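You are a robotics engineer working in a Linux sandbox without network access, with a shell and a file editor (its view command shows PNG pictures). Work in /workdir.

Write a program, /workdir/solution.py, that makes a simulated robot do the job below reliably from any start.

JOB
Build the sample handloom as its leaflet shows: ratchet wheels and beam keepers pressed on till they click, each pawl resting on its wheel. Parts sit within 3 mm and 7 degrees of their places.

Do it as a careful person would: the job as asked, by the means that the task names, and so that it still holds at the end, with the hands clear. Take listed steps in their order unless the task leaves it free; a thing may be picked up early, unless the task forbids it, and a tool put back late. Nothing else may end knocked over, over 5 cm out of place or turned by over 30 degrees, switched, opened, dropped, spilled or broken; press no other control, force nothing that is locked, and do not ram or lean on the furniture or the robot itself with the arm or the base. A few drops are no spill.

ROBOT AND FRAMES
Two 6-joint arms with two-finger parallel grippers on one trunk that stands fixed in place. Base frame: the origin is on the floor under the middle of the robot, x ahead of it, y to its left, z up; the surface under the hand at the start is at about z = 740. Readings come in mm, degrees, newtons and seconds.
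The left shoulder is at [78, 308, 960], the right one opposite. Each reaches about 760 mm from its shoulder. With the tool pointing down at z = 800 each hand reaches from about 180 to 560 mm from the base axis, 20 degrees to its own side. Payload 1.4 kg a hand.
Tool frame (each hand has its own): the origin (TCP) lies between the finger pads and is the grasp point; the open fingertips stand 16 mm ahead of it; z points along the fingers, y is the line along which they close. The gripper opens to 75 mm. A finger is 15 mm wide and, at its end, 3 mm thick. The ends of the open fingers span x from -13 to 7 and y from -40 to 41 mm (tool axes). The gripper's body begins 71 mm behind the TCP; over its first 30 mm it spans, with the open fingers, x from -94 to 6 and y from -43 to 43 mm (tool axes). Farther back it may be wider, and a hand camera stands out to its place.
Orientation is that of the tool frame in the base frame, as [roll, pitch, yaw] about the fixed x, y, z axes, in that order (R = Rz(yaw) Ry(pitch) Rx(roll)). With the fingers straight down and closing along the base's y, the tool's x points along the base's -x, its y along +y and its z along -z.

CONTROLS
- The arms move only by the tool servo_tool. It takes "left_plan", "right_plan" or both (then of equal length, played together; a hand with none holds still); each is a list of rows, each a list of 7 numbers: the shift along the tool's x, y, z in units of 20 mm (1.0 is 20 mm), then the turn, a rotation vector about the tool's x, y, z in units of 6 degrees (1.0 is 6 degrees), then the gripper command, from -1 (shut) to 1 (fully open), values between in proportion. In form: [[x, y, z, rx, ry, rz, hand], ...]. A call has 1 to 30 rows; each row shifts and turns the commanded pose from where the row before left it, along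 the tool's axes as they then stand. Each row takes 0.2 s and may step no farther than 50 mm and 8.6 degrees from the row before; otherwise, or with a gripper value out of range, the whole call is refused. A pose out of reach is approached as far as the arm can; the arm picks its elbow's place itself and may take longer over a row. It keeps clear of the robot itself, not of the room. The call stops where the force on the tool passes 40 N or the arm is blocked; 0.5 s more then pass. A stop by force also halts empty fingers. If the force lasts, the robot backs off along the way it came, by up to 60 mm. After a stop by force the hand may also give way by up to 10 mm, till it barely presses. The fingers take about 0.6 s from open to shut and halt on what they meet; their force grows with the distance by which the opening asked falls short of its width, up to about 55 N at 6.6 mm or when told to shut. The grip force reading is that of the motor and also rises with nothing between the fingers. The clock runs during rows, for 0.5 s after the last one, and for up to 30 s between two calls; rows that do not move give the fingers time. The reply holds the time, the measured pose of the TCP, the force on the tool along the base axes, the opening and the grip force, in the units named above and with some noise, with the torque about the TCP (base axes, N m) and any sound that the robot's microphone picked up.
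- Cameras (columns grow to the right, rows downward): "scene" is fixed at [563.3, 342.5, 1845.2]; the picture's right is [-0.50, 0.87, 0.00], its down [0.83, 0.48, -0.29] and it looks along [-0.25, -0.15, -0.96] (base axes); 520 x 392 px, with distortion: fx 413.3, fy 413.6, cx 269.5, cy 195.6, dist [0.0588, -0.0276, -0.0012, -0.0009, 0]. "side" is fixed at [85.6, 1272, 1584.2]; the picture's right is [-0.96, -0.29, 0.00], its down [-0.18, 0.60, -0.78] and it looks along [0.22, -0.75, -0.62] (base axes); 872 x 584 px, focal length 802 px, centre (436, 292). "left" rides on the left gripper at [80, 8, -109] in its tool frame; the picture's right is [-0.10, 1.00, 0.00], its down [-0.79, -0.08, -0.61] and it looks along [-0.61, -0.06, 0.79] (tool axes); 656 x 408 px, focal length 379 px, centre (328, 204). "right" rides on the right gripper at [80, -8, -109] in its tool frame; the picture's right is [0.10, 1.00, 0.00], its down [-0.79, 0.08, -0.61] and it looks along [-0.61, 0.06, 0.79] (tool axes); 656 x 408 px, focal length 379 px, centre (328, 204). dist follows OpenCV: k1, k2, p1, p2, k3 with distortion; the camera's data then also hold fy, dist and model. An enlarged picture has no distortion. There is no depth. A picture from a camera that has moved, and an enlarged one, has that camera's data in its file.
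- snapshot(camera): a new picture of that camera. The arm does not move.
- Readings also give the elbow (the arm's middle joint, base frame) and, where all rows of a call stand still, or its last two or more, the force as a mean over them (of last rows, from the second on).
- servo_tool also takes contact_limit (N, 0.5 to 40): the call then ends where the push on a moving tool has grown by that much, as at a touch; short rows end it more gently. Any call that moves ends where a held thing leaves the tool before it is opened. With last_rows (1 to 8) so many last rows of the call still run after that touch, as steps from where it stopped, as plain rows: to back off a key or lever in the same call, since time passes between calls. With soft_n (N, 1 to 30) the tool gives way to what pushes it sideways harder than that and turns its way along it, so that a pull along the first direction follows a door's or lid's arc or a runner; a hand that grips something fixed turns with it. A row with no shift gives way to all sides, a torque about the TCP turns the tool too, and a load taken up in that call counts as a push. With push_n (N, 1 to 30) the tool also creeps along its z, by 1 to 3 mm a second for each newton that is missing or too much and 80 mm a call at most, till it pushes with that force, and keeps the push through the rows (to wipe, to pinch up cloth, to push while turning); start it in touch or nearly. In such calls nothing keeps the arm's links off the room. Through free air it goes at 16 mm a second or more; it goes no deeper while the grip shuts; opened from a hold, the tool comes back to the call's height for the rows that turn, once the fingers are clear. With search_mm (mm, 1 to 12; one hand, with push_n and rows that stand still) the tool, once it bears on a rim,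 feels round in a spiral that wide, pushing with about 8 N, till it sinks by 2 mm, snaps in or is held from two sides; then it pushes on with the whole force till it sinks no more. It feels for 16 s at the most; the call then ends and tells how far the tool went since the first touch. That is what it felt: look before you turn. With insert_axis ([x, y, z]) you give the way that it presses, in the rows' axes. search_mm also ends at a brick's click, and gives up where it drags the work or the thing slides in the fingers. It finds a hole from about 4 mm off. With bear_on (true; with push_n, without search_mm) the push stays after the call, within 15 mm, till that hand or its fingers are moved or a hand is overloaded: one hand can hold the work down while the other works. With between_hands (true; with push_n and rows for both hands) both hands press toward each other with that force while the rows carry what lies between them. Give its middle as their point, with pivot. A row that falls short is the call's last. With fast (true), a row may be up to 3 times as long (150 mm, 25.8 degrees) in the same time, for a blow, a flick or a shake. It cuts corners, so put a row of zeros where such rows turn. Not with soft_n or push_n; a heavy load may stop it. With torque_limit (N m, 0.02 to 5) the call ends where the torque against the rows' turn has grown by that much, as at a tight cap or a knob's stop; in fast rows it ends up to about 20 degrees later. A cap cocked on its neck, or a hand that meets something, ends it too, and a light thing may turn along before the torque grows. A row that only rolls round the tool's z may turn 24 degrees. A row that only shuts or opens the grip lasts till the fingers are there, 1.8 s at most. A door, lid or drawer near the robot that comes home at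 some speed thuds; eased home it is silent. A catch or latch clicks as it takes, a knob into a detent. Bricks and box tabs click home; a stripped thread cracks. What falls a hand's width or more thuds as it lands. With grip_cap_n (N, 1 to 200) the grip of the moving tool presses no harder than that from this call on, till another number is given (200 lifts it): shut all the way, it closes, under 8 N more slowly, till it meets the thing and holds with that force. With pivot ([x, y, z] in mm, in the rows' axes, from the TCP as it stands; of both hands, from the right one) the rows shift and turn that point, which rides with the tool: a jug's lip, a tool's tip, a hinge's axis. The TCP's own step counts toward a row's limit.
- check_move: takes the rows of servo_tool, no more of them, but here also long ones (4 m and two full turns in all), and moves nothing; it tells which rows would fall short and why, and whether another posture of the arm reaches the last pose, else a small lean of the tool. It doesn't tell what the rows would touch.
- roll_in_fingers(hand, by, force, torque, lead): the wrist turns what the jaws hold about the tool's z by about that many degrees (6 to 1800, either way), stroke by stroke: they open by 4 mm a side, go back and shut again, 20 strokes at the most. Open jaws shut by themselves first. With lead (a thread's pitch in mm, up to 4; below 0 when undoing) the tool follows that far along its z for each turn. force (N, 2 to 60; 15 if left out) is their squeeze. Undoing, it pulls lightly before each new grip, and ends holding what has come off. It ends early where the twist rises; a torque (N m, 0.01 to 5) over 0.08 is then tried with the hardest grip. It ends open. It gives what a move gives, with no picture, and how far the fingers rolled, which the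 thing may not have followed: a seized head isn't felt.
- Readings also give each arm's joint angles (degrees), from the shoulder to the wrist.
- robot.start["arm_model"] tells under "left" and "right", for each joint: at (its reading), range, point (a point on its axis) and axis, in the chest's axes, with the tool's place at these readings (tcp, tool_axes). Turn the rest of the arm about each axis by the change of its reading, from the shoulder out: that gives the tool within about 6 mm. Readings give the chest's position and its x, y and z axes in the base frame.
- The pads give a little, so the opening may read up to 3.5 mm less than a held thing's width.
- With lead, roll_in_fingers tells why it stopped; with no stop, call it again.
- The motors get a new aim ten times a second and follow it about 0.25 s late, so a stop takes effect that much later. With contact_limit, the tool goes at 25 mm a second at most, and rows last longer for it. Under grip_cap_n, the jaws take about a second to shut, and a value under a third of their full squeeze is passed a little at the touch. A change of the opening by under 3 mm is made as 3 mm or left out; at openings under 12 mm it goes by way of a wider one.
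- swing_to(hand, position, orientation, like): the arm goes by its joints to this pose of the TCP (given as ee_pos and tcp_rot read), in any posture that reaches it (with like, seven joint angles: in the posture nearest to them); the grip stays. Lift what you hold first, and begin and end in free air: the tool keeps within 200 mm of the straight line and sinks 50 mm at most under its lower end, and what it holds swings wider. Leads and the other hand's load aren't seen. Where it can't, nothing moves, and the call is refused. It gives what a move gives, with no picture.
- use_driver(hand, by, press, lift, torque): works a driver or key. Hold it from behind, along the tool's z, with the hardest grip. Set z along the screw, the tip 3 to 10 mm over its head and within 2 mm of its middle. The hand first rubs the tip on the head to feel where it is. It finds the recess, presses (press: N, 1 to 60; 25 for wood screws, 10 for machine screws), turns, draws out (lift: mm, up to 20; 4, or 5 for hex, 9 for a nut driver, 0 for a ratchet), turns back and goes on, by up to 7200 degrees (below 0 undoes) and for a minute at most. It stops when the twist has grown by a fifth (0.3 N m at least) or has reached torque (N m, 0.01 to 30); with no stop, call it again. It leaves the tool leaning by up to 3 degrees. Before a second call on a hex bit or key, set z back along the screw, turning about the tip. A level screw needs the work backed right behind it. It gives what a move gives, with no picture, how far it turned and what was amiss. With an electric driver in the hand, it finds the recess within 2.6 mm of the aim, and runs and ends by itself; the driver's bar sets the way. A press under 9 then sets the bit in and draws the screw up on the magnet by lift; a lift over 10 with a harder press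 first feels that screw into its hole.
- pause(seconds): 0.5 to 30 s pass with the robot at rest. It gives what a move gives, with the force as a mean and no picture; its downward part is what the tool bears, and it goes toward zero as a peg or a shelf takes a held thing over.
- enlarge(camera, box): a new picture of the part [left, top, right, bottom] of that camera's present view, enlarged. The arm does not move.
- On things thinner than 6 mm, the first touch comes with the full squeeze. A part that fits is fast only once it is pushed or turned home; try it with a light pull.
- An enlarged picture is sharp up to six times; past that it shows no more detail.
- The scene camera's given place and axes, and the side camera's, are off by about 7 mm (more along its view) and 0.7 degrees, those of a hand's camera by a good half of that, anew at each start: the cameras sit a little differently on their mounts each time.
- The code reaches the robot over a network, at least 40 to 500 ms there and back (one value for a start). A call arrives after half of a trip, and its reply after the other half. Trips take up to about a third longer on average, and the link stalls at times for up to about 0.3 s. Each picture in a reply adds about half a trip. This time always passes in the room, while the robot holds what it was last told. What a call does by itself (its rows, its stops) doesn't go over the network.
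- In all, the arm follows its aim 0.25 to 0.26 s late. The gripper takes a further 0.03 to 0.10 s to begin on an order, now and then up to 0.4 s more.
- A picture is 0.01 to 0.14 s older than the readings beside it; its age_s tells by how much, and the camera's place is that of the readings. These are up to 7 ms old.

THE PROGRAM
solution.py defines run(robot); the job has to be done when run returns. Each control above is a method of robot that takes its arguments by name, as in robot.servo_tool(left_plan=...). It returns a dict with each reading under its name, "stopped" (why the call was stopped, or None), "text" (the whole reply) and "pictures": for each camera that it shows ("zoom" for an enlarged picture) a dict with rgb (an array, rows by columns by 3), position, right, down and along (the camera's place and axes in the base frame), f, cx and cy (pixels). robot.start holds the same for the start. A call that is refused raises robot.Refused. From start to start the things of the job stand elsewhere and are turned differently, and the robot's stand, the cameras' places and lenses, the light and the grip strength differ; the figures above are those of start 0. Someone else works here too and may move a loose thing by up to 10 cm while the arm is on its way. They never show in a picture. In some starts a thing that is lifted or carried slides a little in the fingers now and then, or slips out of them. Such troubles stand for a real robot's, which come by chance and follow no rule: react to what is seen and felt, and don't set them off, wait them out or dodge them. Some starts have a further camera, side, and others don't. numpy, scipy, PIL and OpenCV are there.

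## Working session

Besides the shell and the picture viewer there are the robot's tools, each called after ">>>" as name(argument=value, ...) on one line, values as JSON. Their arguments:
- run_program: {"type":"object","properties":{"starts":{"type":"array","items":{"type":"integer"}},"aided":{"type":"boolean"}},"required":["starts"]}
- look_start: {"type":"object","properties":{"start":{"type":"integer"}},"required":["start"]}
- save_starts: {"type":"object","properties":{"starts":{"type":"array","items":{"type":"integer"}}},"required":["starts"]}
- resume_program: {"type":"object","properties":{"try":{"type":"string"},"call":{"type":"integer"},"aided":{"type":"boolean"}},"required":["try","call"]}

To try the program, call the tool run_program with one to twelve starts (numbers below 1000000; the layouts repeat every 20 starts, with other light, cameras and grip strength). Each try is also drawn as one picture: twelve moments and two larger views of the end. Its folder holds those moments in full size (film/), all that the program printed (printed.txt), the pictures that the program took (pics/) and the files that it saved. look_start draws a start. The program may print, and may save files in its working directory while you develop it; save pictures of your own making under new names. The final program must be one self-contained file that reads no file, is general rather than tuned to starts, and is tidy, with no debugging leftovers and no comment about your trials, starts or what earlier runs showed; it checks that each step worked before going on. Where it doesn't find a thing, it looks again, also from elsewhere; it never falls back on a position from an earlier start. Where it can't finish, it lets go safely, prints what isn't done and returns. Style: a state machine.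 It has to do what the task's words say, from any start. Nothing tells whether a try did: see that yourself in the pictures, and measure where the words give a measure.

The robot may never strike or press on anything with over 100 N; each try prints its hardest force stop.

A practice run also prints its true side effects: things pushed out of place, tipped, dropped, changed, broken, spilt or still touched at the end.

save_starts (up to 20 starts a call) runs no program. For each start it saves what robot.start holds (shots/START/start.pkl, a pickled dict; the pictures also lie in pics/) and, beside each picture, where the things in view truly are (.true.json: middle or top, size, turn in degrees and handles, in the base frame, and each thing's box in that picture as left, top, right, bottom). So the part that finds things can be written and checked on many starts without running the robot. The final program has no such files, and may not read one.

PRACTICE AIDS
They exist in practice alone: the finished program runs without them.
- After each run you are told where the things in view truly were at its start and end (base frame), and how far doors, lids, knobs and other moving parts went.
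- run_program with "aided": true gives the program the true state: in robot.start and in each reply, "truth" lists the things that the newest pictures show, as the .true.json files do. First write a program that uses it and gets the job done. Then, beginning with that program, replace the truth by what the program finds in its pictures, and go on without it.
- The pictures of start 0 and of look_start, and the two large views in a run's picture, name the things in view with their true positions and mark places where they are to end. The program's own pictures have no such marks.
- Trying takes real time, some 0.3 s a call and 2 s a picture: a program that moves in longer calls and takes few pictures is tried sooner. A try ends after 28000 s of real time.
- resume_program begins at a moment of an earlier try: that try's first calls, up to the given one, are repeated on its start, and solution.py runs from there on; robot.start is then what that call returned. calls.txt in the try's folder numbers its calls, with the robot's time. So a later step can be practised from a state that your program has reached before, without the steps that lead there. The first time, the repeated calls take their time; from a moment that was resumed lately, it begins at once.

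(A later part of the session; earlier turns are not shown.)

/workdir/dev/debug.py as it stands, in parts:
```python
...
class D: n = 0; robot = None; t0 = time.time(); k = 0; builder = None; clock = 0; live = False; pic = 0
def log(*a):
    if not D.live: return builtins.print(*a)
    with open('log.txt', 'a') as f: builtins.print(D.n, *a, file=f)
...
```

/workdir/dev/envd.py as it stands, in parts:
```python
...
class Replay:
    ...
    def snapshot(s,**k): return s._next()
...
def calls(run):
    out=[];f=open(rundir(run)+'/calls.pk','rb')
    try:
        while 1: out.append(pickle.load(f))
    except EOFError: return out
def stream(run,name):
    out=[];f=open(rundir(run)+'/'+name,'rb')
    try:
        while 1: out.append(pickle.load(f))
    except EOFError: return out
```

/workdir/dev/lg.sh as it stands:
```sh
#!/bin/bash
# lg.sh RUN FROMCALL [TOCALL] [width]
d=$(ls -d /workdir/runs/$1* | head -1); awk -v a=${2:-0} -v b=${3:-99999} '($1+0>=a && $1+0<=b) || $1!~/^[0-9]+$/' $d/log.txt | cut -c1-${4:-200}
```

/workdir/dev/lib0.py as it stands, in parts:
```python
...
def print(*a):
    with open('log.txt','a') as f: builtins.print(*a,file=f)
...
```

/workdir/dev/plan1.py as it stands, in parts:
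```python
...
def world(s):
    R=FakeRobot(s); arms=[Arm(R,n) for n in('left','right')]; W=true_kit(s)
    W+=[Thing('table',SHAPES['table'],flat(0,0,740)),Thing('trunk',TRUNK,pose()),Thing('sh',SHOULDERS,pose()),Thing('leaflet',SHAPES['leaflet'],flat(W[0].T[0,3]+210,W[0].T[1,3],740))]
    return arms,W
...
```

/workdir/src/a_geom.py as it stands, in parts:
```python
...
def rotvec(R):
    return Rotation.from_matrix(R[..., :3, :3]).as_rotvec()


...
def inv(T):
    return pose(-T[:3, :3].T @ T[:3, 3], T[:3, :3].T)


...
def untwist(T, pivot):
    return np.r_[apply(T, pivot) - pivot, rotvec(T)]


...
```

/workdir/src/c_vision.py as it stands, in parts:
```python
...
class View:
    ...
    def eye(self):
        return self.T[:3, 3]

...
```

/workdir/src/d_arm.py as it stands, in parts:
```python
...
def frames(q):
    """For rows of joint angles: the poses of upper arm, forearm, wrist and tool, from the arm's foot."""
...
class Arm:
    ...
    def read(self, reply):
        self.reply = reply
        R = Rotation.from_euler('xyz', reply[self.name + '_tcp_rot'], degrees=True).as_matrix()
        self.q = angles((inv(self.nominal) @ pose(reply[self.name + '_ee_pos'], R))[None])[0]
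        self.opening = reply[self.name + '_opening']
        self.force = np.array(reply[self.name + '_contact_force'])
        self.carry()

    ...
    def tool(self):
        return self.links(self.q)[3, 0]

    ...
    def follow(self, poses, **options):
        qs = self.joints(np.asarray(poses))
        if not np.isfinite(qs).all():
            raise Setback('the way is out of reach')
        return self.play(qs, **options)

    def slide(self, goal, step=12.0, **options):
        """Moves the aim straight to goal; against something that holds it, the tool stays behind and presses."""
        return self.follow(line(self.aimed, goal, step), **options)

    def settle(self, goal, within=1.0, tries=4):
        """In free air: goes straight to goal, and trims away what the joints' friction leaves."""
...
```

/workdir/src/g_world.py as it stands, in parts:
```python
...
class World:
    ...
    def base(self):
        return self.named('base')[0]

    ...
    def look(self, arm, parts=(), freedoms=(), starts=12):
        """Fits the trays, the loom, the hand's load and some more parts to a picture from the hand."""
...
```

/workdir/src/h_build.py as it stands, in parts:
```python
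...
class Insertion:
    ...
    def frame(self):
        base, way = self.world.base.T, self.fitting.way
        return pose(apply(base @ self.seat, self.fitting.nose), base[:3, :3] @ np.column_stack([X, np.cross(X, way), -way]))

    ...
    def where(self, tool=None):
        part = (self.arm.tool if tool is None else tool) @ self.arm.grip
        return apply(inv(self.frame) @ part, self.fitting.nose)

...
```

View /workdir/v/a.png

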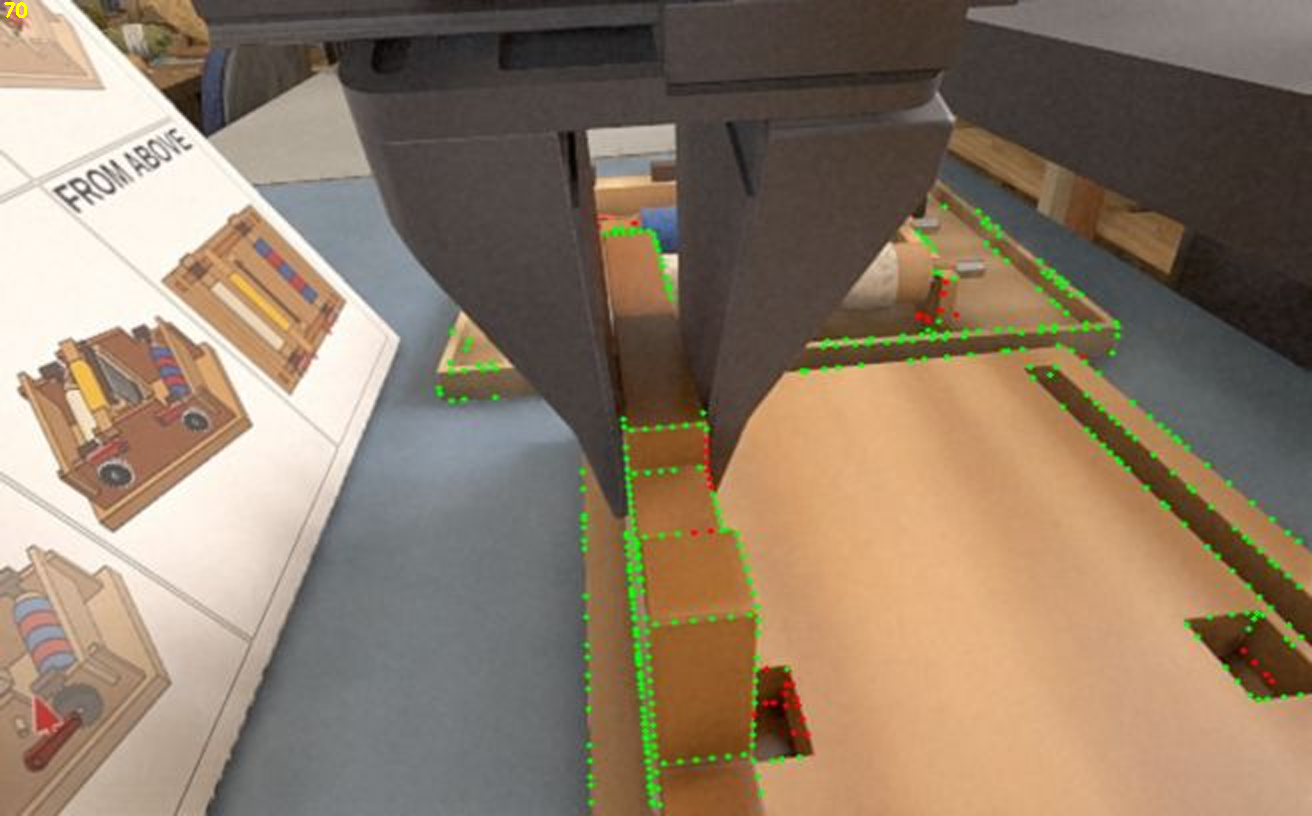

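View /workdir/runs/014_start10/film.png

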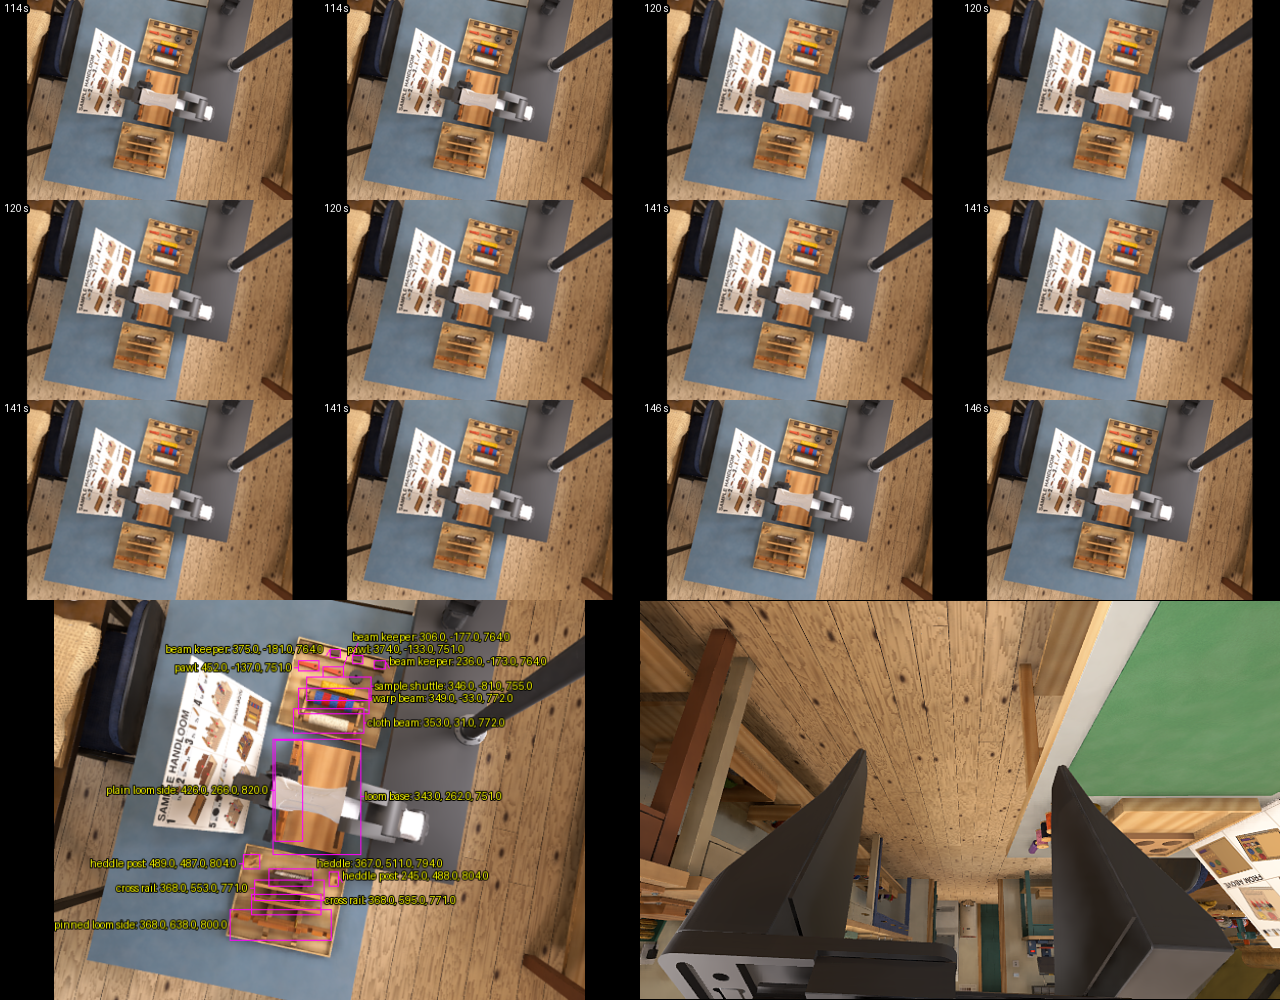

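```bash
cd /workdir; python3 - <<'E'
import json,glob
f=sorted(glob.glob('shots/10/pics/*.true.json'))
j=json.load(open(f[-1])); print({k:v for k,v in j.items() if k!='things'}); 
for t in j['things'][:4]: print(t)
E
python3 - <<'E'
import cv2,numpy as np
a=[cv2.imread('/workdir/runs/014_start10/pics/%s_left.png'%n)[::-1,::-1] for n in('080','089')]
a=[cv2.resize(i[200:408,260:440],None,fx=3.5,fy=3.5,interpolation=cv2.INTER_CUBIC) for i in a]
cv2.imwrite('/workdir/v/a.png',(255*(np.hstack(a)/255)**.7).astype(np.uint8))
E
```

```text
{'time_s': 0.0}
{'name': 'loom base', 'centre': [343.0, 262.0, 751.0], 'size': [320.0, 210.0, 22.0], 'yaw': -90.0, 'tilt': 0, 'foot_top_z': [740.0, 762.0], 'box': [352, 254, 592, 408]}
{'name': 'pinned loom side', 'centre': [368.0, 643.0, 801.0], 'size': [290.0, 32.0, 105.0], 'yaw': 0.0, 'tilt': 0, 'foot_top_z': [749.0, 854.0], 'box': [162, 369, 384, 540]}
{'name': 'cross rail', 'centre': [368.0, 595.0, 771.0], 'size': [206.0, 10.0, 44.0], 'yaw': 0.0, 'tilt': 0, 'foot_top_z': [749.0, 793.0], 'box': [239, 382, 385, 482]}
{'name': 'cloth beam', 'centre': [353.0, 31.0, 772.0], 'size': [33.0, 33.0, 217.0], 'yaw': -93.0, 'tilt': 90, 'foot_top_z': [755.0, 789.0], 'box': [484, 219, 606, 265]}
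```

View /workdir/v/a.png

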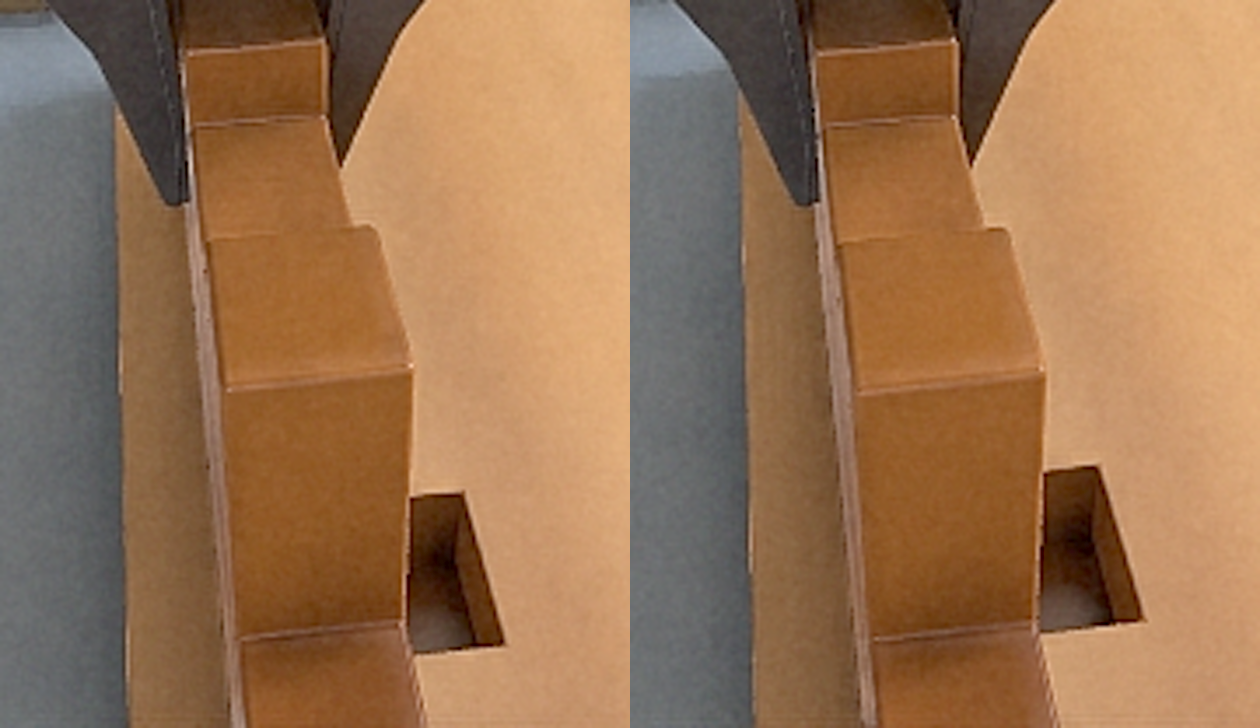

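```bash
cd /workdir; cat > dev/xlib.py <<'E'
def true_of(name,near):
    ts=[t for t in (D.robot.truth or []) if name in t['name']]
    return min(ts,key=lambda t:np.linalg.norm(np.array(t['centre'])-near)) if ts else None
def show(I,tag='',truth=False):
    a=I.arm; R=inv(I.frame)@a.tool@a.grip@inv(I.world.base.T@I.seat)@I.frame; t=''
    if truth:
        a.robot.snapshot(camera=a.name); t=true_of(a.load.name.split()[-1],a.load.T[:3,3]); t=t and (t['centre'],t['foot_top_z'],t['yaw'],t['tilt'])
    log(tag,'at',I.where(),'tilt',np.degrees(rotvec(R)),'aim',I.where(a.aimed),'F',a.force@I.frame[:3,:3],t)
def extra(a): return [l for l in a.reply['text'].split('\n') if not l.startswith(('left_','right_','chest','left j','right j'))]
E
cat dev/xlib.py >> dev/debug.py
cat > dev/x1.py <<'E'
def EXPERIMENT(b,name):
    I=b.insertion; a=I.arm; f=I.fitting; show(I,'start %s'%I.signs,1)
    a.settle(I.tool((0,0),f.entry+4,0)); show(I,'level'); b.world.look(a); show(I,'seen',1)
    a.settle(I.tool((0,0),f.entry+3,0),.7); show(I,'off',1)
    for left in(13,10,7,4,0):
        a.slide(I.tool((0,0),left,0),3); show(I,'down',1)
    for r in(2,4,6,8,10,12):
        a.follow([I.tool((r*math.cos(t)*.6,r*math.sin(t)),0,0) for t in np.arange(12)*math.pi/6]+[I.tool((0,0),0,0)]); show(I,'circle %d'%r,1)
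    b.world.look(a); show(I,'seen',1)
E
python3 dev/mk.py resume=010:60 exp=dev/x1.py
```

```text
resume 010_start10 state0060_insert.pk
1683 lines
```

>>> resume_program(try="010_start10", call=60, aided=true)

```text
start 10: the program ran to its end; ended at 157 s after 35 calls; force stops 0; side effects: sampler side1 is still touched; picture: runs/015_start10/film.png
truly, at the start (base frame, mm): loom base middle [343.0, 262.0, 751.0], turned -90.0 degrees; pinned loom side middle [368.0, 643.0, 801.0], turned 0.0 degrees; cross rail middle [368.0, 595.0, 771.0], turned 0.0 degrees; cloth beam middle [353.0, 31.0, 772.0], turned -93.0 degrees; pawl middle [374.0, -133.0, 751.0], turned -3.0 degrees; heddle post middle [245.0, 488.0, 804.0], turned -90.0 degrees; plain loom side middle [368.0, 697.0, 801.0], turned 0.0 degrees; cross rail middle [368.0, 553.0, 771.0], turned 0.0 degrees; warp beam middle [349.0, -33.0, 772.0], turned -93.0 degrees; pawl middle [452.0, -137.0, 751.0], turned -3.0 degrees; heddle post middle [489.0, 487.0, 804.0], turned -90.0 degrees; heddle middle [367.0, 511.0, 794.0], turned 0.0 degrees; sample shuttle middle [346.0, -81.0, 755.0], turned -93.0 degrees; beam keeper middle [236.0, -173.0, 764.0], turned -3.0 degrees; beam keeper middle [306.0, -177.0, 764.0], turned -3.0 degrees; beam keeper middle [375.0, -181.0, 764.0], turned -3.0 degrees
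truly, at the end (base frame, mm): loom base middle [343.0, 262.0, 751.0], turned -90.0 degrees; pinned loom side middle [368.0, 638.0, 800.0], turned 0.0 degrees; cross rail middle [368.0, 595.0, 771.0], turned 0.0 degrees; cloth beam middle [353.0, 31.0, 772.0], turned -93.0 degrees; pawl middle [374.0, -133.0, 751.0], turned -3.0 degrees; heddle post middle [245.0, 488.0, 804.0], turned -90.0 degrees; plain loom side middle [430.0, 261.0, 814.0], turned -90.0 degrees; cross rail middle [368.0, 553.0, 771.0], turned 0.0 degrees; warp beam middle [349.0, -33.0, 772.0], turned -93.0 degrees; pawl middle [452.0, -137.0, 751.0], turned -3.0 degrees; heddle post middle [489.0, 487.0, 804.0], turned -90.0 degrees; heddle middle [367.0, 511.0, 794.0], turned 0.0 degrees; sample shuttle middle [346.0, -81.0, 755.0], turned -93.0 degrees; beam keeper middle [236.0, -173.0, 764.0], turned -3.0 degrees; beam keeper middle [306.0, -177.0, 764.0], turned -3.0 degrees; beam keeper middle [375.0, -181.0, 764.0], turned -3.0 degrees
```

```bash
cd /workdir; dev/lg.sh 015 0 999 600
```

```text
61 start [-1 -1] at [ 3.3  2.1 21. ] tilt [ 4.  -0.8 -0.1] aim [ 3.   2.5 21. ] F [-1.3  1.4 -3.3] ([426.0, 261.0, 821.0], [767.0, 876.0], -90.0, 4)
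66 level at [ 0.  -0.  18.3] tilt [-0.1  0.1  0. ] aim [ 0.  0. 18.] F [-0.8 -2.6 -2. ] 
67    fit 44 sc 127 cam [ 0.2  0.7 -0.1] 0.1 | fittings tray 0.92/95 [-0.3 -0.2  0. ] 0.0 | base 0.89/160 [ 0.1 -0.3  0. ] 0.1 | plain side 0.92/157 [ 0.6  0.5 -0.2] 0.2 0.2s
68 seen at [-0.8  0.6 18.1] tilt [-0.   0.   0.3] aim [-0.9  0.6 17.8] F [-0.8 -2.6 -2. ] ([428.0, 264.0, 819.0], [766.0, 872.0], -90.0, 0)
71 off at [-0.5 -0.1 17.3] tilt [-0.1  0.  -0.1] aim [ 0.  0. 17.] F [-1.1 -1.  -2.8] ([428.0, 264.0, 818.0], [765.0, 871.0], -90.0, 0)
73 down at [-0.3  1.9 13.9] tilt [ 0.1  0.  -0.1] aim [ 0.  0. 13.] F [-0.6 -0.6 -0.9] ([429.0, 263.0, 815.0], [762.0, 868.0], -90.0, 0)
75 down at [ 0.4  2.5 13.5] tilt [ 0.3 -0.2 -0.1] aim [ 0.  0. 10.] F [-0.4  1.6  1.1] ([430.0, 263.0, 814.0], [762.0, 867.0], -90.0, 0)
77 down at [ 0.8  2.5 13.3] tilt [ 0.3 -0.2 -0.2] aim [0. 0. 7.] F [-0.7  1.   2.1] ([430.0, 263.0, 814.0], [762.0, 867.0], -90.0, 0)
79 down at [ 0.3  2.6 13. ] tilt [ 0.3 -0.2 -0.1] aim [0. 0. 4.] F [-0.5  3.   5.6] ([430.0, 263.0, 814.0], [762.0, 867.0], -90.0, 0)
81 down at [ 0.8  2.6 12.8] tilt [ 0.4 -0.2 -0.2] aim [ 0.  0. -0.] F [-0.5  2.2  6.4] ([430.0, 263.0, 814.0], [762.0, 867.0], -90.0, 0)
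83 circle 2 at [ 1.1  2.8 12.4] tilt [ 0.8 -0.2 -0.1] aim [ 0.  0. -0.] F [-0.7 -0.6  4.5] ([429.0, 262.0, 814.0], [762.0, 867.0], -90.0, 1)
85 circle 4 at [ 1.6  3.  12.3] tilt [ 0.7 -0.2 -0.2] aim [ 0.  0. -0.] F [-0.7 -6.2  3.8] ([430.0, 262.0, 814.0], [762.0, 867.0], -90.0, 1)
87 circle 6 at [ 1.3  3.2 12.4] tilt [ 0.7 -0.2 -0.1] aim [ 0.  0. -0.] F [ 0.1 -3.5  4.8] ([430.0, 262.0, 814.0], [762.0, 867.0], -90.0, 1)
89 circle 8 at [ 1.9  3.2 12.5] tilt [ 1.  -0.3 -0.1] aim [ 0.  0. -0.] F [ 0.4 -3.1  4. ] ([430.0, 262.0, 814.0], [762.0, 867.0], -90.0, 1)
91 circle 10 at [ 2.8  3.4 12.6] tilt [ 1.1 -0.4  0.1] aim [ 0.  0. -0.] F [ 0.1 -2.7  4.3] ([430.0, 261.0, 814.0], [762.0, 867.0], -90.0, 1)
93 circle 12 at [ 1.8  3.3 12.5] tilt [ 1.2 -0.6  0.3] aim [ 0.  0. -0.] F [ 0.4 -7.8  5.2] ([430.0, 261.0, 814.0], [762.0, 867.0], -90.0, 1)
94    fit 45 sc 124 cam [-0.  -0.7  1.4] 0.0 | fittings tray 0.85/99 [0.1 0.2 0. ] 0.0 | base 0.86/155 [-0.   0.4  0. ] 0.1 | plain side 0.94/158 [-0.1 -0.3  1.3] 0.5 0.1s
95 seen at [ 2.2  3.3 13.8] tilt [ 1.2 -0.2  0.2] aim [ 0.4 -0.   1.4] F [ 0.4 -7.8  5.2] ([430.0, 261.0, 814.0], [762.0, 867.0], -90.0, 1)
95 END clock 156 real 45
```

```bash
cd /workdir; cat > dev/t.py <<'E'
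exec(open('dev/envd.py').read())
np.set_printoptions(precision=2)
def jac(q):
    T=frames(q[None])[3,0]; return np.array([untwist(frames((q+1e-3*e)[None])[3,0]@inv(T),T[:3,3])/np.radians(1e-3) for e in np.eye(6)]).T*np.r_[[1e-3]*3,1,1,1][:,None]
for run in sys.argv[1:]:
    C={c[0]:c for c in calls(run)}; E=[];TT=[]
    for n,arm,qs,q,F,k in stream(run,'joints.pk'):
        W=np.r_[F,C[n][3]['left_moment']]; tau=jac(q).T@W; E.append(q-qs[-1]); TT.append(tau)
        d=untwist(frames(q[None])[3,0]@inv(frames(qs[-1:])[3,0]),frames(qs[-1:])[3,0][:3,3])
        if run!='013' or n>36 and n<60: print(n,'err',q-qs[-1],'tau',tau,'d',d[:3].round(1),np.degrees(d[3:]).round(1))
    E=np.radians(E);TT=np.array(TT); print([np.polyfit(E[:,j],TT[:,j],1).round(2) for j in range(6)],[np.corrcoef(E[:,j],TT[:,j])[0,1].round(2) for j in range(6)])
E
python3 dev/t.py 013 015
```

```text
37 err [ 0.13 -0.55  0.99 -0.77  0.4   0.18] tau [ 0.23 -0.72 -1.93 -1.77  0.09 -0.29] d [-0.5  2.4  0.2] [ 0.3 -0.3  0.4]
38 err [ 0.14 -0.47  0.92 -0.69  0.41  0.24] tau [ 0.21 -0.15 -0.11 -0.04  0.09 -0.02] d [-0.6  2.5 -0.2] [ 0.3 -0.2  0.5]
39 err [-0.18 -0.87  0.8  -0.57 -0.13 -0.07] tau [-0.17 -1.7  -3.17 -2.58 -0.06 -0.45] d [ 0.1 -2.   3.8] [-0.1 -0.7 -0.3]
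40 err [-0.08 -0.5   1.12 -0.61  0.01  0.08] tau [-0.16  1.13  2.    1.58 -0.04  0.25] d [-1.7 -0.7 -1.1] [-0.  0. -0.]
41 err [ 0.19 -0.29  0.81 -0.21 -0.06  0.01] tau [-0.09  1.35  2.06  1.54 -0.02  0.27] d [-2.3  1.5 -1.7] [-0.1  0.3  0.2]
42 err [ 0.21 -0.14 -0.    0.23  0.    0.21] tau [0.13 0.36 0.91 0.85 0.06 0.17] d [-1.   1.9  1. ] [-0.1  0.1  0.4]
43 err [0.04 0.05 0.11 0.22 0.3  0.  ] tau [0.02 1.03 1.37 0.94 0.02 0.19] d [-1.5  1.2 -1.3] [0.3 0.4 0.1]
44 err [ 0.13  0.26 -0.45  0.55  0.2   0.14] tau [ 0.28 -0.46 -1.21 -1.11  0.1  -0.23] d [-0.8  1.7 -0.4] [0.1 0.4 0.3]
45 err [ 0.17  0.3  -0.52  0.76  0.05 -0.13] tau [0.35 0.85 1.11 0.8  0.1  0.15] d [-1.2  1.7 -0.6] [0.1 0.5 0.1]
46 err [ 0.15  0.37 -0.78  0.92  0.15  0.07] tau [0.12 2.26 3.91 3.18 0.04 0.53] d [-1.1  1.8 -0.1] [0.1 0.5 0.3]
47 err [ 0.24  0.    0.31  0.05 -0.04 -0.01] tau [ 0.32 -1.13 -2.35 -2.02  0.15 -0.32] d [-1.4  2.1 -1.9] [-0.   0.4  0.2]
48 err [ 0.08  0.   -0.17  0.16  0.28  0.18] tau [ 0.57 -1.05 -2.42 -2.17  0.13 -0.36] d [-0.1  1.6  0.7] [0.2 0.  0.3]
49 err [ 0.26  0.28 -0.7   0.4   0.1  -0.02] tau [ 0.89 -1.17 -2.81 -2.57  0.27 -0.53] d [0.9 2.7 1. ] [ 0.1 -0.   0.3]
50 err [ 0.26 -0.09  0.37 -0.25 -0.26 -0.44] tau [-0.83  1.1   2.25  1.93 -0.32  0.37] d [-0.   1.8 -0.9] [-0.1 -0.1 -0.2]
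51 err [ 0.03 -0.26 -0.15 -0.1  -0.07 -0.32] tau [ 0.04 -1.23 -1.38 -0.88 -0.   -0.17] d [1.3 0.1 3.4] [ 0.  -0.6 -0.3]
52 err [-0.04 -0.35  0.28 -0.19 -0.11 -0.33] tau [-0.23 -0.99 -1.03 -0.58 -0.07 -0.1 ] d [ 0.1 -0.7  1.9] [-0.  -0.3 -0.4]
53 err [-0.04 -0.19 -0.25  0.09  0.06 -0.05] tau [-0.09 -0.07 -0.05 -0.03 -0.07  0.03] d [ 0.8 -0.2  3. ] [ 0.1 -0.4 -0.1]
54 err [-0.13 -0.16  0.11 -0.06  0.02 -0.32] tau [-0.17 -0.8  -1.2  -0.9  -0.07 -0.14] d [ 0.2 -1.1  1. ] [ 0.1 -0.2 -0.4]
55 err [-0.   -0.29  0.56 -0.34 -0.02 -0.24] tau [-0.97  1.44  2.93  2.49 -0.24  0.4 ] d [-0.5 -0.1 -0.1] [ 0.  -0.1 -0.2]
56 err [-0.22 -0.36  0.02 -0.15  0.1  -0.11] tau [-0.01  1.06  2.14  1.81 -0.01  0.27] d [ 1.  -1.7  3.3] [ 0.1 -0.5 -0.3]
57 err [-0.12 -0.02 -0.33  0.22  0.09 -0.09] tau [-0.42 -1.26 -3.03 -2.7  -0.16 -0.53] d [ 0.5 -0.8  1.7] [ 0.1 -0.1 -0.2]
58 err [-0.18 -0.19  0.02 -0.01  0.19 -0.2 ] tau [-0.2  -0.27 -0.01  0.14 -0.08  0.02] d [ 0.3 -1.   1.6] [ 0.2 -0.2 -0.3]
59 err [-0.15 -0.32 -0.06 -0.04 -0.12  0.13] tau [-0.09  0.47  1.63  1.56 -0.07  0.31] d [ 0.7 -1.7  3. ] [-0.1 -0.4 -0.1]
[array([22.9 , -0.04]), array([51.51,  0.19]), array([-8.66,  0.16]), array([32.37,  0.02]), array([13.53, -0.01]), array([ 3.26, -0.  ])] [np.float64(0.22), np.float64(0.33), np.float64(-0.04), np.float64(0.13), np.float64(0.36), np.float64(0.05)]
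62 err [ 0.12 -0.58  0.13 -0.02 -0.11 -0.17] tau [-0.03  0.84  1.31  0.66  0.    0.16] d [0.5 0.4 3. ] [-0.1 -0.5 -0. ]
63 err [ 0.1  -0.34  0.15 -0.11 -0.2  -0.1 ] tau [0.22 0.81 0.93 0.34 0.18 0.05] d [0.3 0.  1.5] [-0.2 -0.3 -0. ]
64 err [-0.04  0.15  0.07 -0.17  0.11 -0.01] tau [-0.02  1.07  1.7   0.84  0.08  0.09] d [ 0.1  0.  -1.2] [ 0.1  0.  -0. ]
65 err [ 0.13  0.07 -0.11  0.17  0.11 -0.01] tau [-0.37  1.64  3.    1.63 -0.04  0.34] d [-0.1  1.1 -0.1] [0.1 0.1 0.1]
66 err [-0.09  0.11 -0.24  0.22  0.11  0.11] tau [0.23 0.92 1.36 0.63 0.18 0.12] d [ 0.2 -0.3  0.2] [0.1 0.1 0. ]
69 err [ 0.03  0.11 -0.26  0.01  0.04  0.27] tau [ 0.06  0.19 -0.17 -0.27  0.06 -0.1 ] d [1.1 0.2 0.4] [ 0.  -0.   0.3]
70 err [ 0.06  0.13 -0.27  0.34  0.01 -0.15] tau [0.37 1.04 1.01 0.26 0.24 0.04] d [0.1 0.4 0.3] [ 0.   0.1 -0.1]
72 err [ 0.06  0.15 -0.44  0.2   0.01 -0.15] tau [0.2  0.42 0.48 0.21 0.12 0.04] d [1.7 0.4 0.9] [ 0.  -0.1 -0.1]
74 err [ 0.1  -0.16 -0.6   0.51 -0.2  -0.21] tau [ 0.17 -0.53 -0.8  -0.39  0.06 -0.09] d [ 2.  -0.   3.5] [-0.2 -0.3 -0.1]
76 err [ 0.04 -0.41 -0.95  1.12 -0.2  -0.25] tau [ 0.23 -0.8  -0.81 -0.23  0.05 -0.09] d [ 2.  -0.4  6.3] [-0.2 -0.3 -0.2]
78 err [ 0.12 -0.67 -1.26  1.67 -0.2  -0.23] tau [ 0.23 -2.14 -2.28 -0.68  0.   -0.15] d [2.  0.1 9.1] [-0.2 -0.3 -0.1]
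80 err [ 0.04 -1.14 -1.55  2.34 -0.2  -0.22] tau [ 0.17 -2.33 -2.19 -0.49  0.03 -0.15] d [ 1.9 -0.4 13. ] [-0.2 -0.4 -0.2]
82 err [-0.01 -1.5  -0.9   1.64 -0.19 -0.13] tau [ 0.19 -1.41 -0.79  0.18  0.1  -0.  ] d [ 1.5 -0.7 12.6] [-0.2 -0.8 -0.1]
84 err [-0.09 -1.35 -1.1   1.77 -0.19 -0.09] tau [-0.06 -0.66  1.25  1.48 -0.2   0.19] d [ 1.8 -1.2 12.5] [-0.2 -0.7 -0.2]
86 err [-0.04 -1.33 -1.15  1.78 -0.18 -0.03] tau [-0.24 -1.27  0.08  0.82 -0.2   0.09] d [ 2.  -0.9 12.6] [-0.2 -0.7 -0.1]
88 err [-0.06 -1.65 -0.7   1.36 -0.28  0.  ] tau [-0.33 -0.99  0.16  0.76 -0.21  0.09] d [ 1.6 -1.3 12.8] [-0.3 -1.  -0.1]
90 err [-0.14 -1.75 -0.56  1.15 -0.36  0.24] tau [-0.14 -1.2  -0.11  0.6  -0.12  0.11] d [ 1.6 -2.1 12.9] [-0.4 -1.1  0.1]
92 err [ 0.16 -1.98 -0.18  0.85 -0.58  0.12] tau [-0.47 -0.99  1.43  1.81 -0.3   0.29] d [ 1.2 -0.7 12.8] [-0.6 -1.2  0.2]
[array([5.67, 0.02]), array([64.54,  0.46]), array([115.24,   1.42]), array([-7.89,  0.57]), array([32.11,  0.08]), array([19.78,  0.08])] [np.float64(0.04), np.float64(0.72), np.float64(0.75), np.float64(-0.15), np.float64(0.66), np.float64(0.39)]
```

```bash
cd /workdir; cat > dev/x1.py <<'E'
def EXPERIMENT(b,name):
    I=b.insertion; a=I.arm; f=I.fitting; show(I,'start %s'%I.signs,1); s=I.signs
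    f.slant=np.array([.8,6]); p=-s*(3.5,3.5)
    a.settle(I.tool(p,f.entry+6,1)); show(I,'hover')
    z=f.entry+1.5-3.5
    a.slide(I.tool(p,z,1),2); show(I,'land',1)
    for k in range(1,7):
        a.slide(I.tool(p+s*(0,4*k),z,1),2); show(I,'sweep v',k%2==0)
    for k in range(1,6):
        a.slide(I.tool(p+s*(3*k,12),z-2,1),2); show(I,'sweep u',k%2==0)
    for t in(.5,0):
        a.slide(I.tool(s*(6,6),z-5,t),1.5); show(I,'straight',1)
    for left in(0,-4,-8):
        a.slide(I.tool((0,0),left,0),2); show(I,'home',1)
    b.world.look(a); show(I,'seen',1)
E
python3 dev/mk.py resume=010:60 exp=dev/x1.py
```

```text
resume 010_start10 state0060_insert.pk
1689 lines
```

>>> resume_program(try="010_start10", call=60, aided=true)

```text
start 10: the program ran to its end; ended at 151 s after 34 calls; force stops 0; side effects: sampler side1 is still touched; picture: runs/016_start10/film.png
truly, at the start (base frame, mm): loom base middle [343.0, 262.0, 751.0], turned -90.0 degrees; pinned loom side middle [368.0, 643.0, 801.0], turned 0.0 degrees; cross rail middle [368.0, 595.0, 771.0], turned 0.0 degrees; cloth beam middle [353.0, 31.0, 772.0], turned -93.0 degrees; pawl middle [374.0, -133.0, 751.0], turned -3.0 degrees; heddle post middle [245.0, 488.0, 804.0], turned -90.0 degrees; plain loom side middle [368.0, 697.0, 801.0], turned 0.0 degrees; cross rail middle [368.0, 553.0, 771.0], turned 0.0 degrees; warp beam middle [349.0, -33.0, 772.0], turned -93.0 degrees; pawl middle [452.0, -137.0, 751.0], turned -3.0 degrees; heddle post middle [489.0, 487.0, 804.0], turned -90.0 degrees; heddle middle [367.0, 511.0, 794.0], turned 0.0 degrees; sample shuttle middle [346.0, -81.0, 755.0], turned -93.0 degrees; beam keeper middle [236.0, -173.0, 764.0],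 turned -3.0 degrees; beam keeper middle [306.0, -177.0, 764.0], turned -3.0 degrees; beam keeper middle [375.0, -181.0, 764.0], turned -3.0 degrees
truly, at the end (base frame, mm): loom base middle [343.0, 262.0, 751.0], turned -90.0 degrees; pinned loom side middle [368.0, 638.0, 800.0], turned 0.0 degrees; cross rail middle [368.0, 595.0, 771.0], turned 0.0 degrees; cloth beam middle [353.0, 31.0, 772.0], turned -93.0 degrees; pawl middle [374.0, -133.0, 751.0], turned -3.0 degrees; heddle post middle [245.0, 488.0, 804.0], turned -90.0 degrees; plain loom side middle [427.0, 270.0, 813.0], turned -90.0 degrees; cross rail middle [368.0, 553.0, 771.0], turned 0.0 degrees; warp beam middle [349.0, -33.0, 772.0], turned -93.0 degrees; pawl middle [452.0, -137.0, 751.0], turned -3.0 degrees; heddle post middle [489.0, 487.0, 804.0], turned -90.0 degrees; heddle middle [367.0, 511.0, 794.0], turned 0.0 degrees; sample shuttle middle [346.0, -81.0, 755.0], turned -93.0 degrees; beam keeper middle [236.0, -173.0, 764.0], turned -3.0 degrees; beam keeper middle [306.0, -177.0, 764.0], turned -3.0 degrees; beam keeper middle [375.0, -181.0, 764.0], turned -3.0 degrees
```

```bash
cd /workdir; dev/lg.sh 016 0 999 600
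```

```text
61 start [-1 -1] at [ 3.3  2.1 21. ] tilt [ 4.  -0.8 -0.1] aim [ 3.   2.5 21. ] F [-1.3  1.4 -3.3] ([426.0, 261.0, 821.0], [767.0, 876.0], -90.0, 4)
64 hover at [ 3.2  3.4 19.4] tilt [ 6.  -0.8  0.1] aim [ 3.5  3.5 20. ] F [ 0.  -5.1 -1.3] 
66 land at [ 4.   5.7 14.9] tilt [ 6.6 -0.7  0.2] aim [ 3.5  3.5 12. ] F [ 0.2 -4.3  0.3] ([428.0, 261.0, 815.0], [761.0, 869.0], -90.0, 7)
67 sweep v at [ 3.3  5.5 14.8] tilt [ 7.1 -0.6  0.1] aim [ 3.5 -0.5 12. ] F [0.2 2.7 1.4] 
69 sweep v at [ 3.3  4.6 14.7] tilt [ 7.7 -0.6 -0.2] aim [ 3.5 -4.5 12. ] F [0.2 2.9 0.2] ([425.0, 261.0, 815.0], [761.0, 868.0], -90.0, 8)
70 sweep v at [ 2.5 -0.6 12.4] tilt [ 7.6 -0.5 -0.3] aim [ 3.5 -8.5 12. ] F [ 0.2  3.9 -1.2] 
72 sweep v at [ 2.2 -0.6 12.5] tilt [ 8.1 -0.5 -0.2] aim [  3.5 -12.5  12. ] F [-0.3  3.  -1.3] ([420.0, 262.0, 813.0], [759.0, 866.0], -90.0, 8)
73 sweep v at [ 2.9 -1.2 12.9] tilt [ 8.5 -0.6 -0.2] aim [  3.5 -16.5  12. ] F [-0.2  4.5 -2.4] 
75 sweep v at [ 2.6 -3.5 15.4] tilt [ 8.9 -0.5 -0.4] aim [  3.5 -20.5  12. ] F [-0.1  1.7 -1.4] ([417.0, 262.0, 815.0], [762.0, 869.0], -90.0, 9)
76 sweep u at [ 0.1 -4.3 13.9] tilt [ 7.3 -0.4 -0.4] aim [ 0.5 -8.5 10. ] F [ 1.2 -2.8  0.9] 
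78 sweep u at [-2.4 -3.8 14.1] tilt [ 7.4 -0.5 -0.1] aim [-2.5 -8.5 10. ] F [ 1.2 -3.3  2.3] ([417.0, 265.0, 815.0], [762.0, 868.0], -90.0, 7)
79 sweep u at [-4.  -3.4 14. ] tilt [ 7.4 -0.5 -0.1] aim [-5.5 -8.5 10. ] F [ 1.3 -0.9  0.1] 
81 sweep u at [-7.5 -2.3 14.1] tilt [ 7.4 -0.7  0. ] aim [-8.5 -8.5 10. ] F [ 2.  -4.1  0.8] ([419.0, 270.0, 815.0], [762.0, 868.0], -90.0, 7)
82 sweep u at [-10.7  -2.3  14.4] tilt [ 7.4 -0.7  0.1] aim [-11.5  -8.5  10. ] F [ 0.5 -1.5  0.3] 
84 straight at [-8.4 -2.7 13.9] tilt [ 4.1 -0.3  0.5] aim [-6. -6.  7.] F [-1.7 -4.8  1.2] ([422.0, 273.0, 815.0], [761.0, 869.0], -89.0, 4)
86 straight at [-8.1 -2.6 13.7] tilt [ 1.4 -0.   0.5] aim [-6. -6.  7.] F [-0.4 -3.2  3.3] ([424.0, 273.0, 815.0], [761.0, 870.0], -89.0, 2)
88 home at [-5.3 -0.5 11.5] tilt [0.8 0.1 0. ] aim [ 0.  0. -0.] F [-3.3 -3.2  4.3] ([427.0, 270.0, 813.0], [759.0, 867.0], -90.0, 1)
90 home at [-5.3 -0.4 11. ] tilt [0.8 0.1 0. ] aim [ 0.  0. -4.] F [-3.2 -3.1  7.4] ([427.0, 270.0, 813.0], [759.0, 867.0], -90.0, 1)
92 home at [-5.1 -0.4 10.7] tilt [0.8 0.1 0. ] aim [ 0.  0. -8.] F [-4.2 -3.   9.1] ([427.0, 270.0, 813.0], [759.0, 867.0], -90.0, 1)
93    fit 44 sc 120 cam [0.8 1.1 1.8] 0.1 | fittings tray 0.86/86 [-0.6 -0.2  0. ] 0.1 | base 0.93/158 [ 0.1 -0.8  0. ] 0.0 | plain side 0.91/158 [0.8 1.4 1.6] 0.5 0.1s
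94 seen at [-7.8  0.2 12.3] tilt [0.7 0.6 0.2] aim [-2.7  0.6 -6.4] F [-4.2 -3.   9.1] ([427.0, 270.0, 813.0], [759.0, 867.0], -90.0, 1)
94 END clock 149 real 37
```

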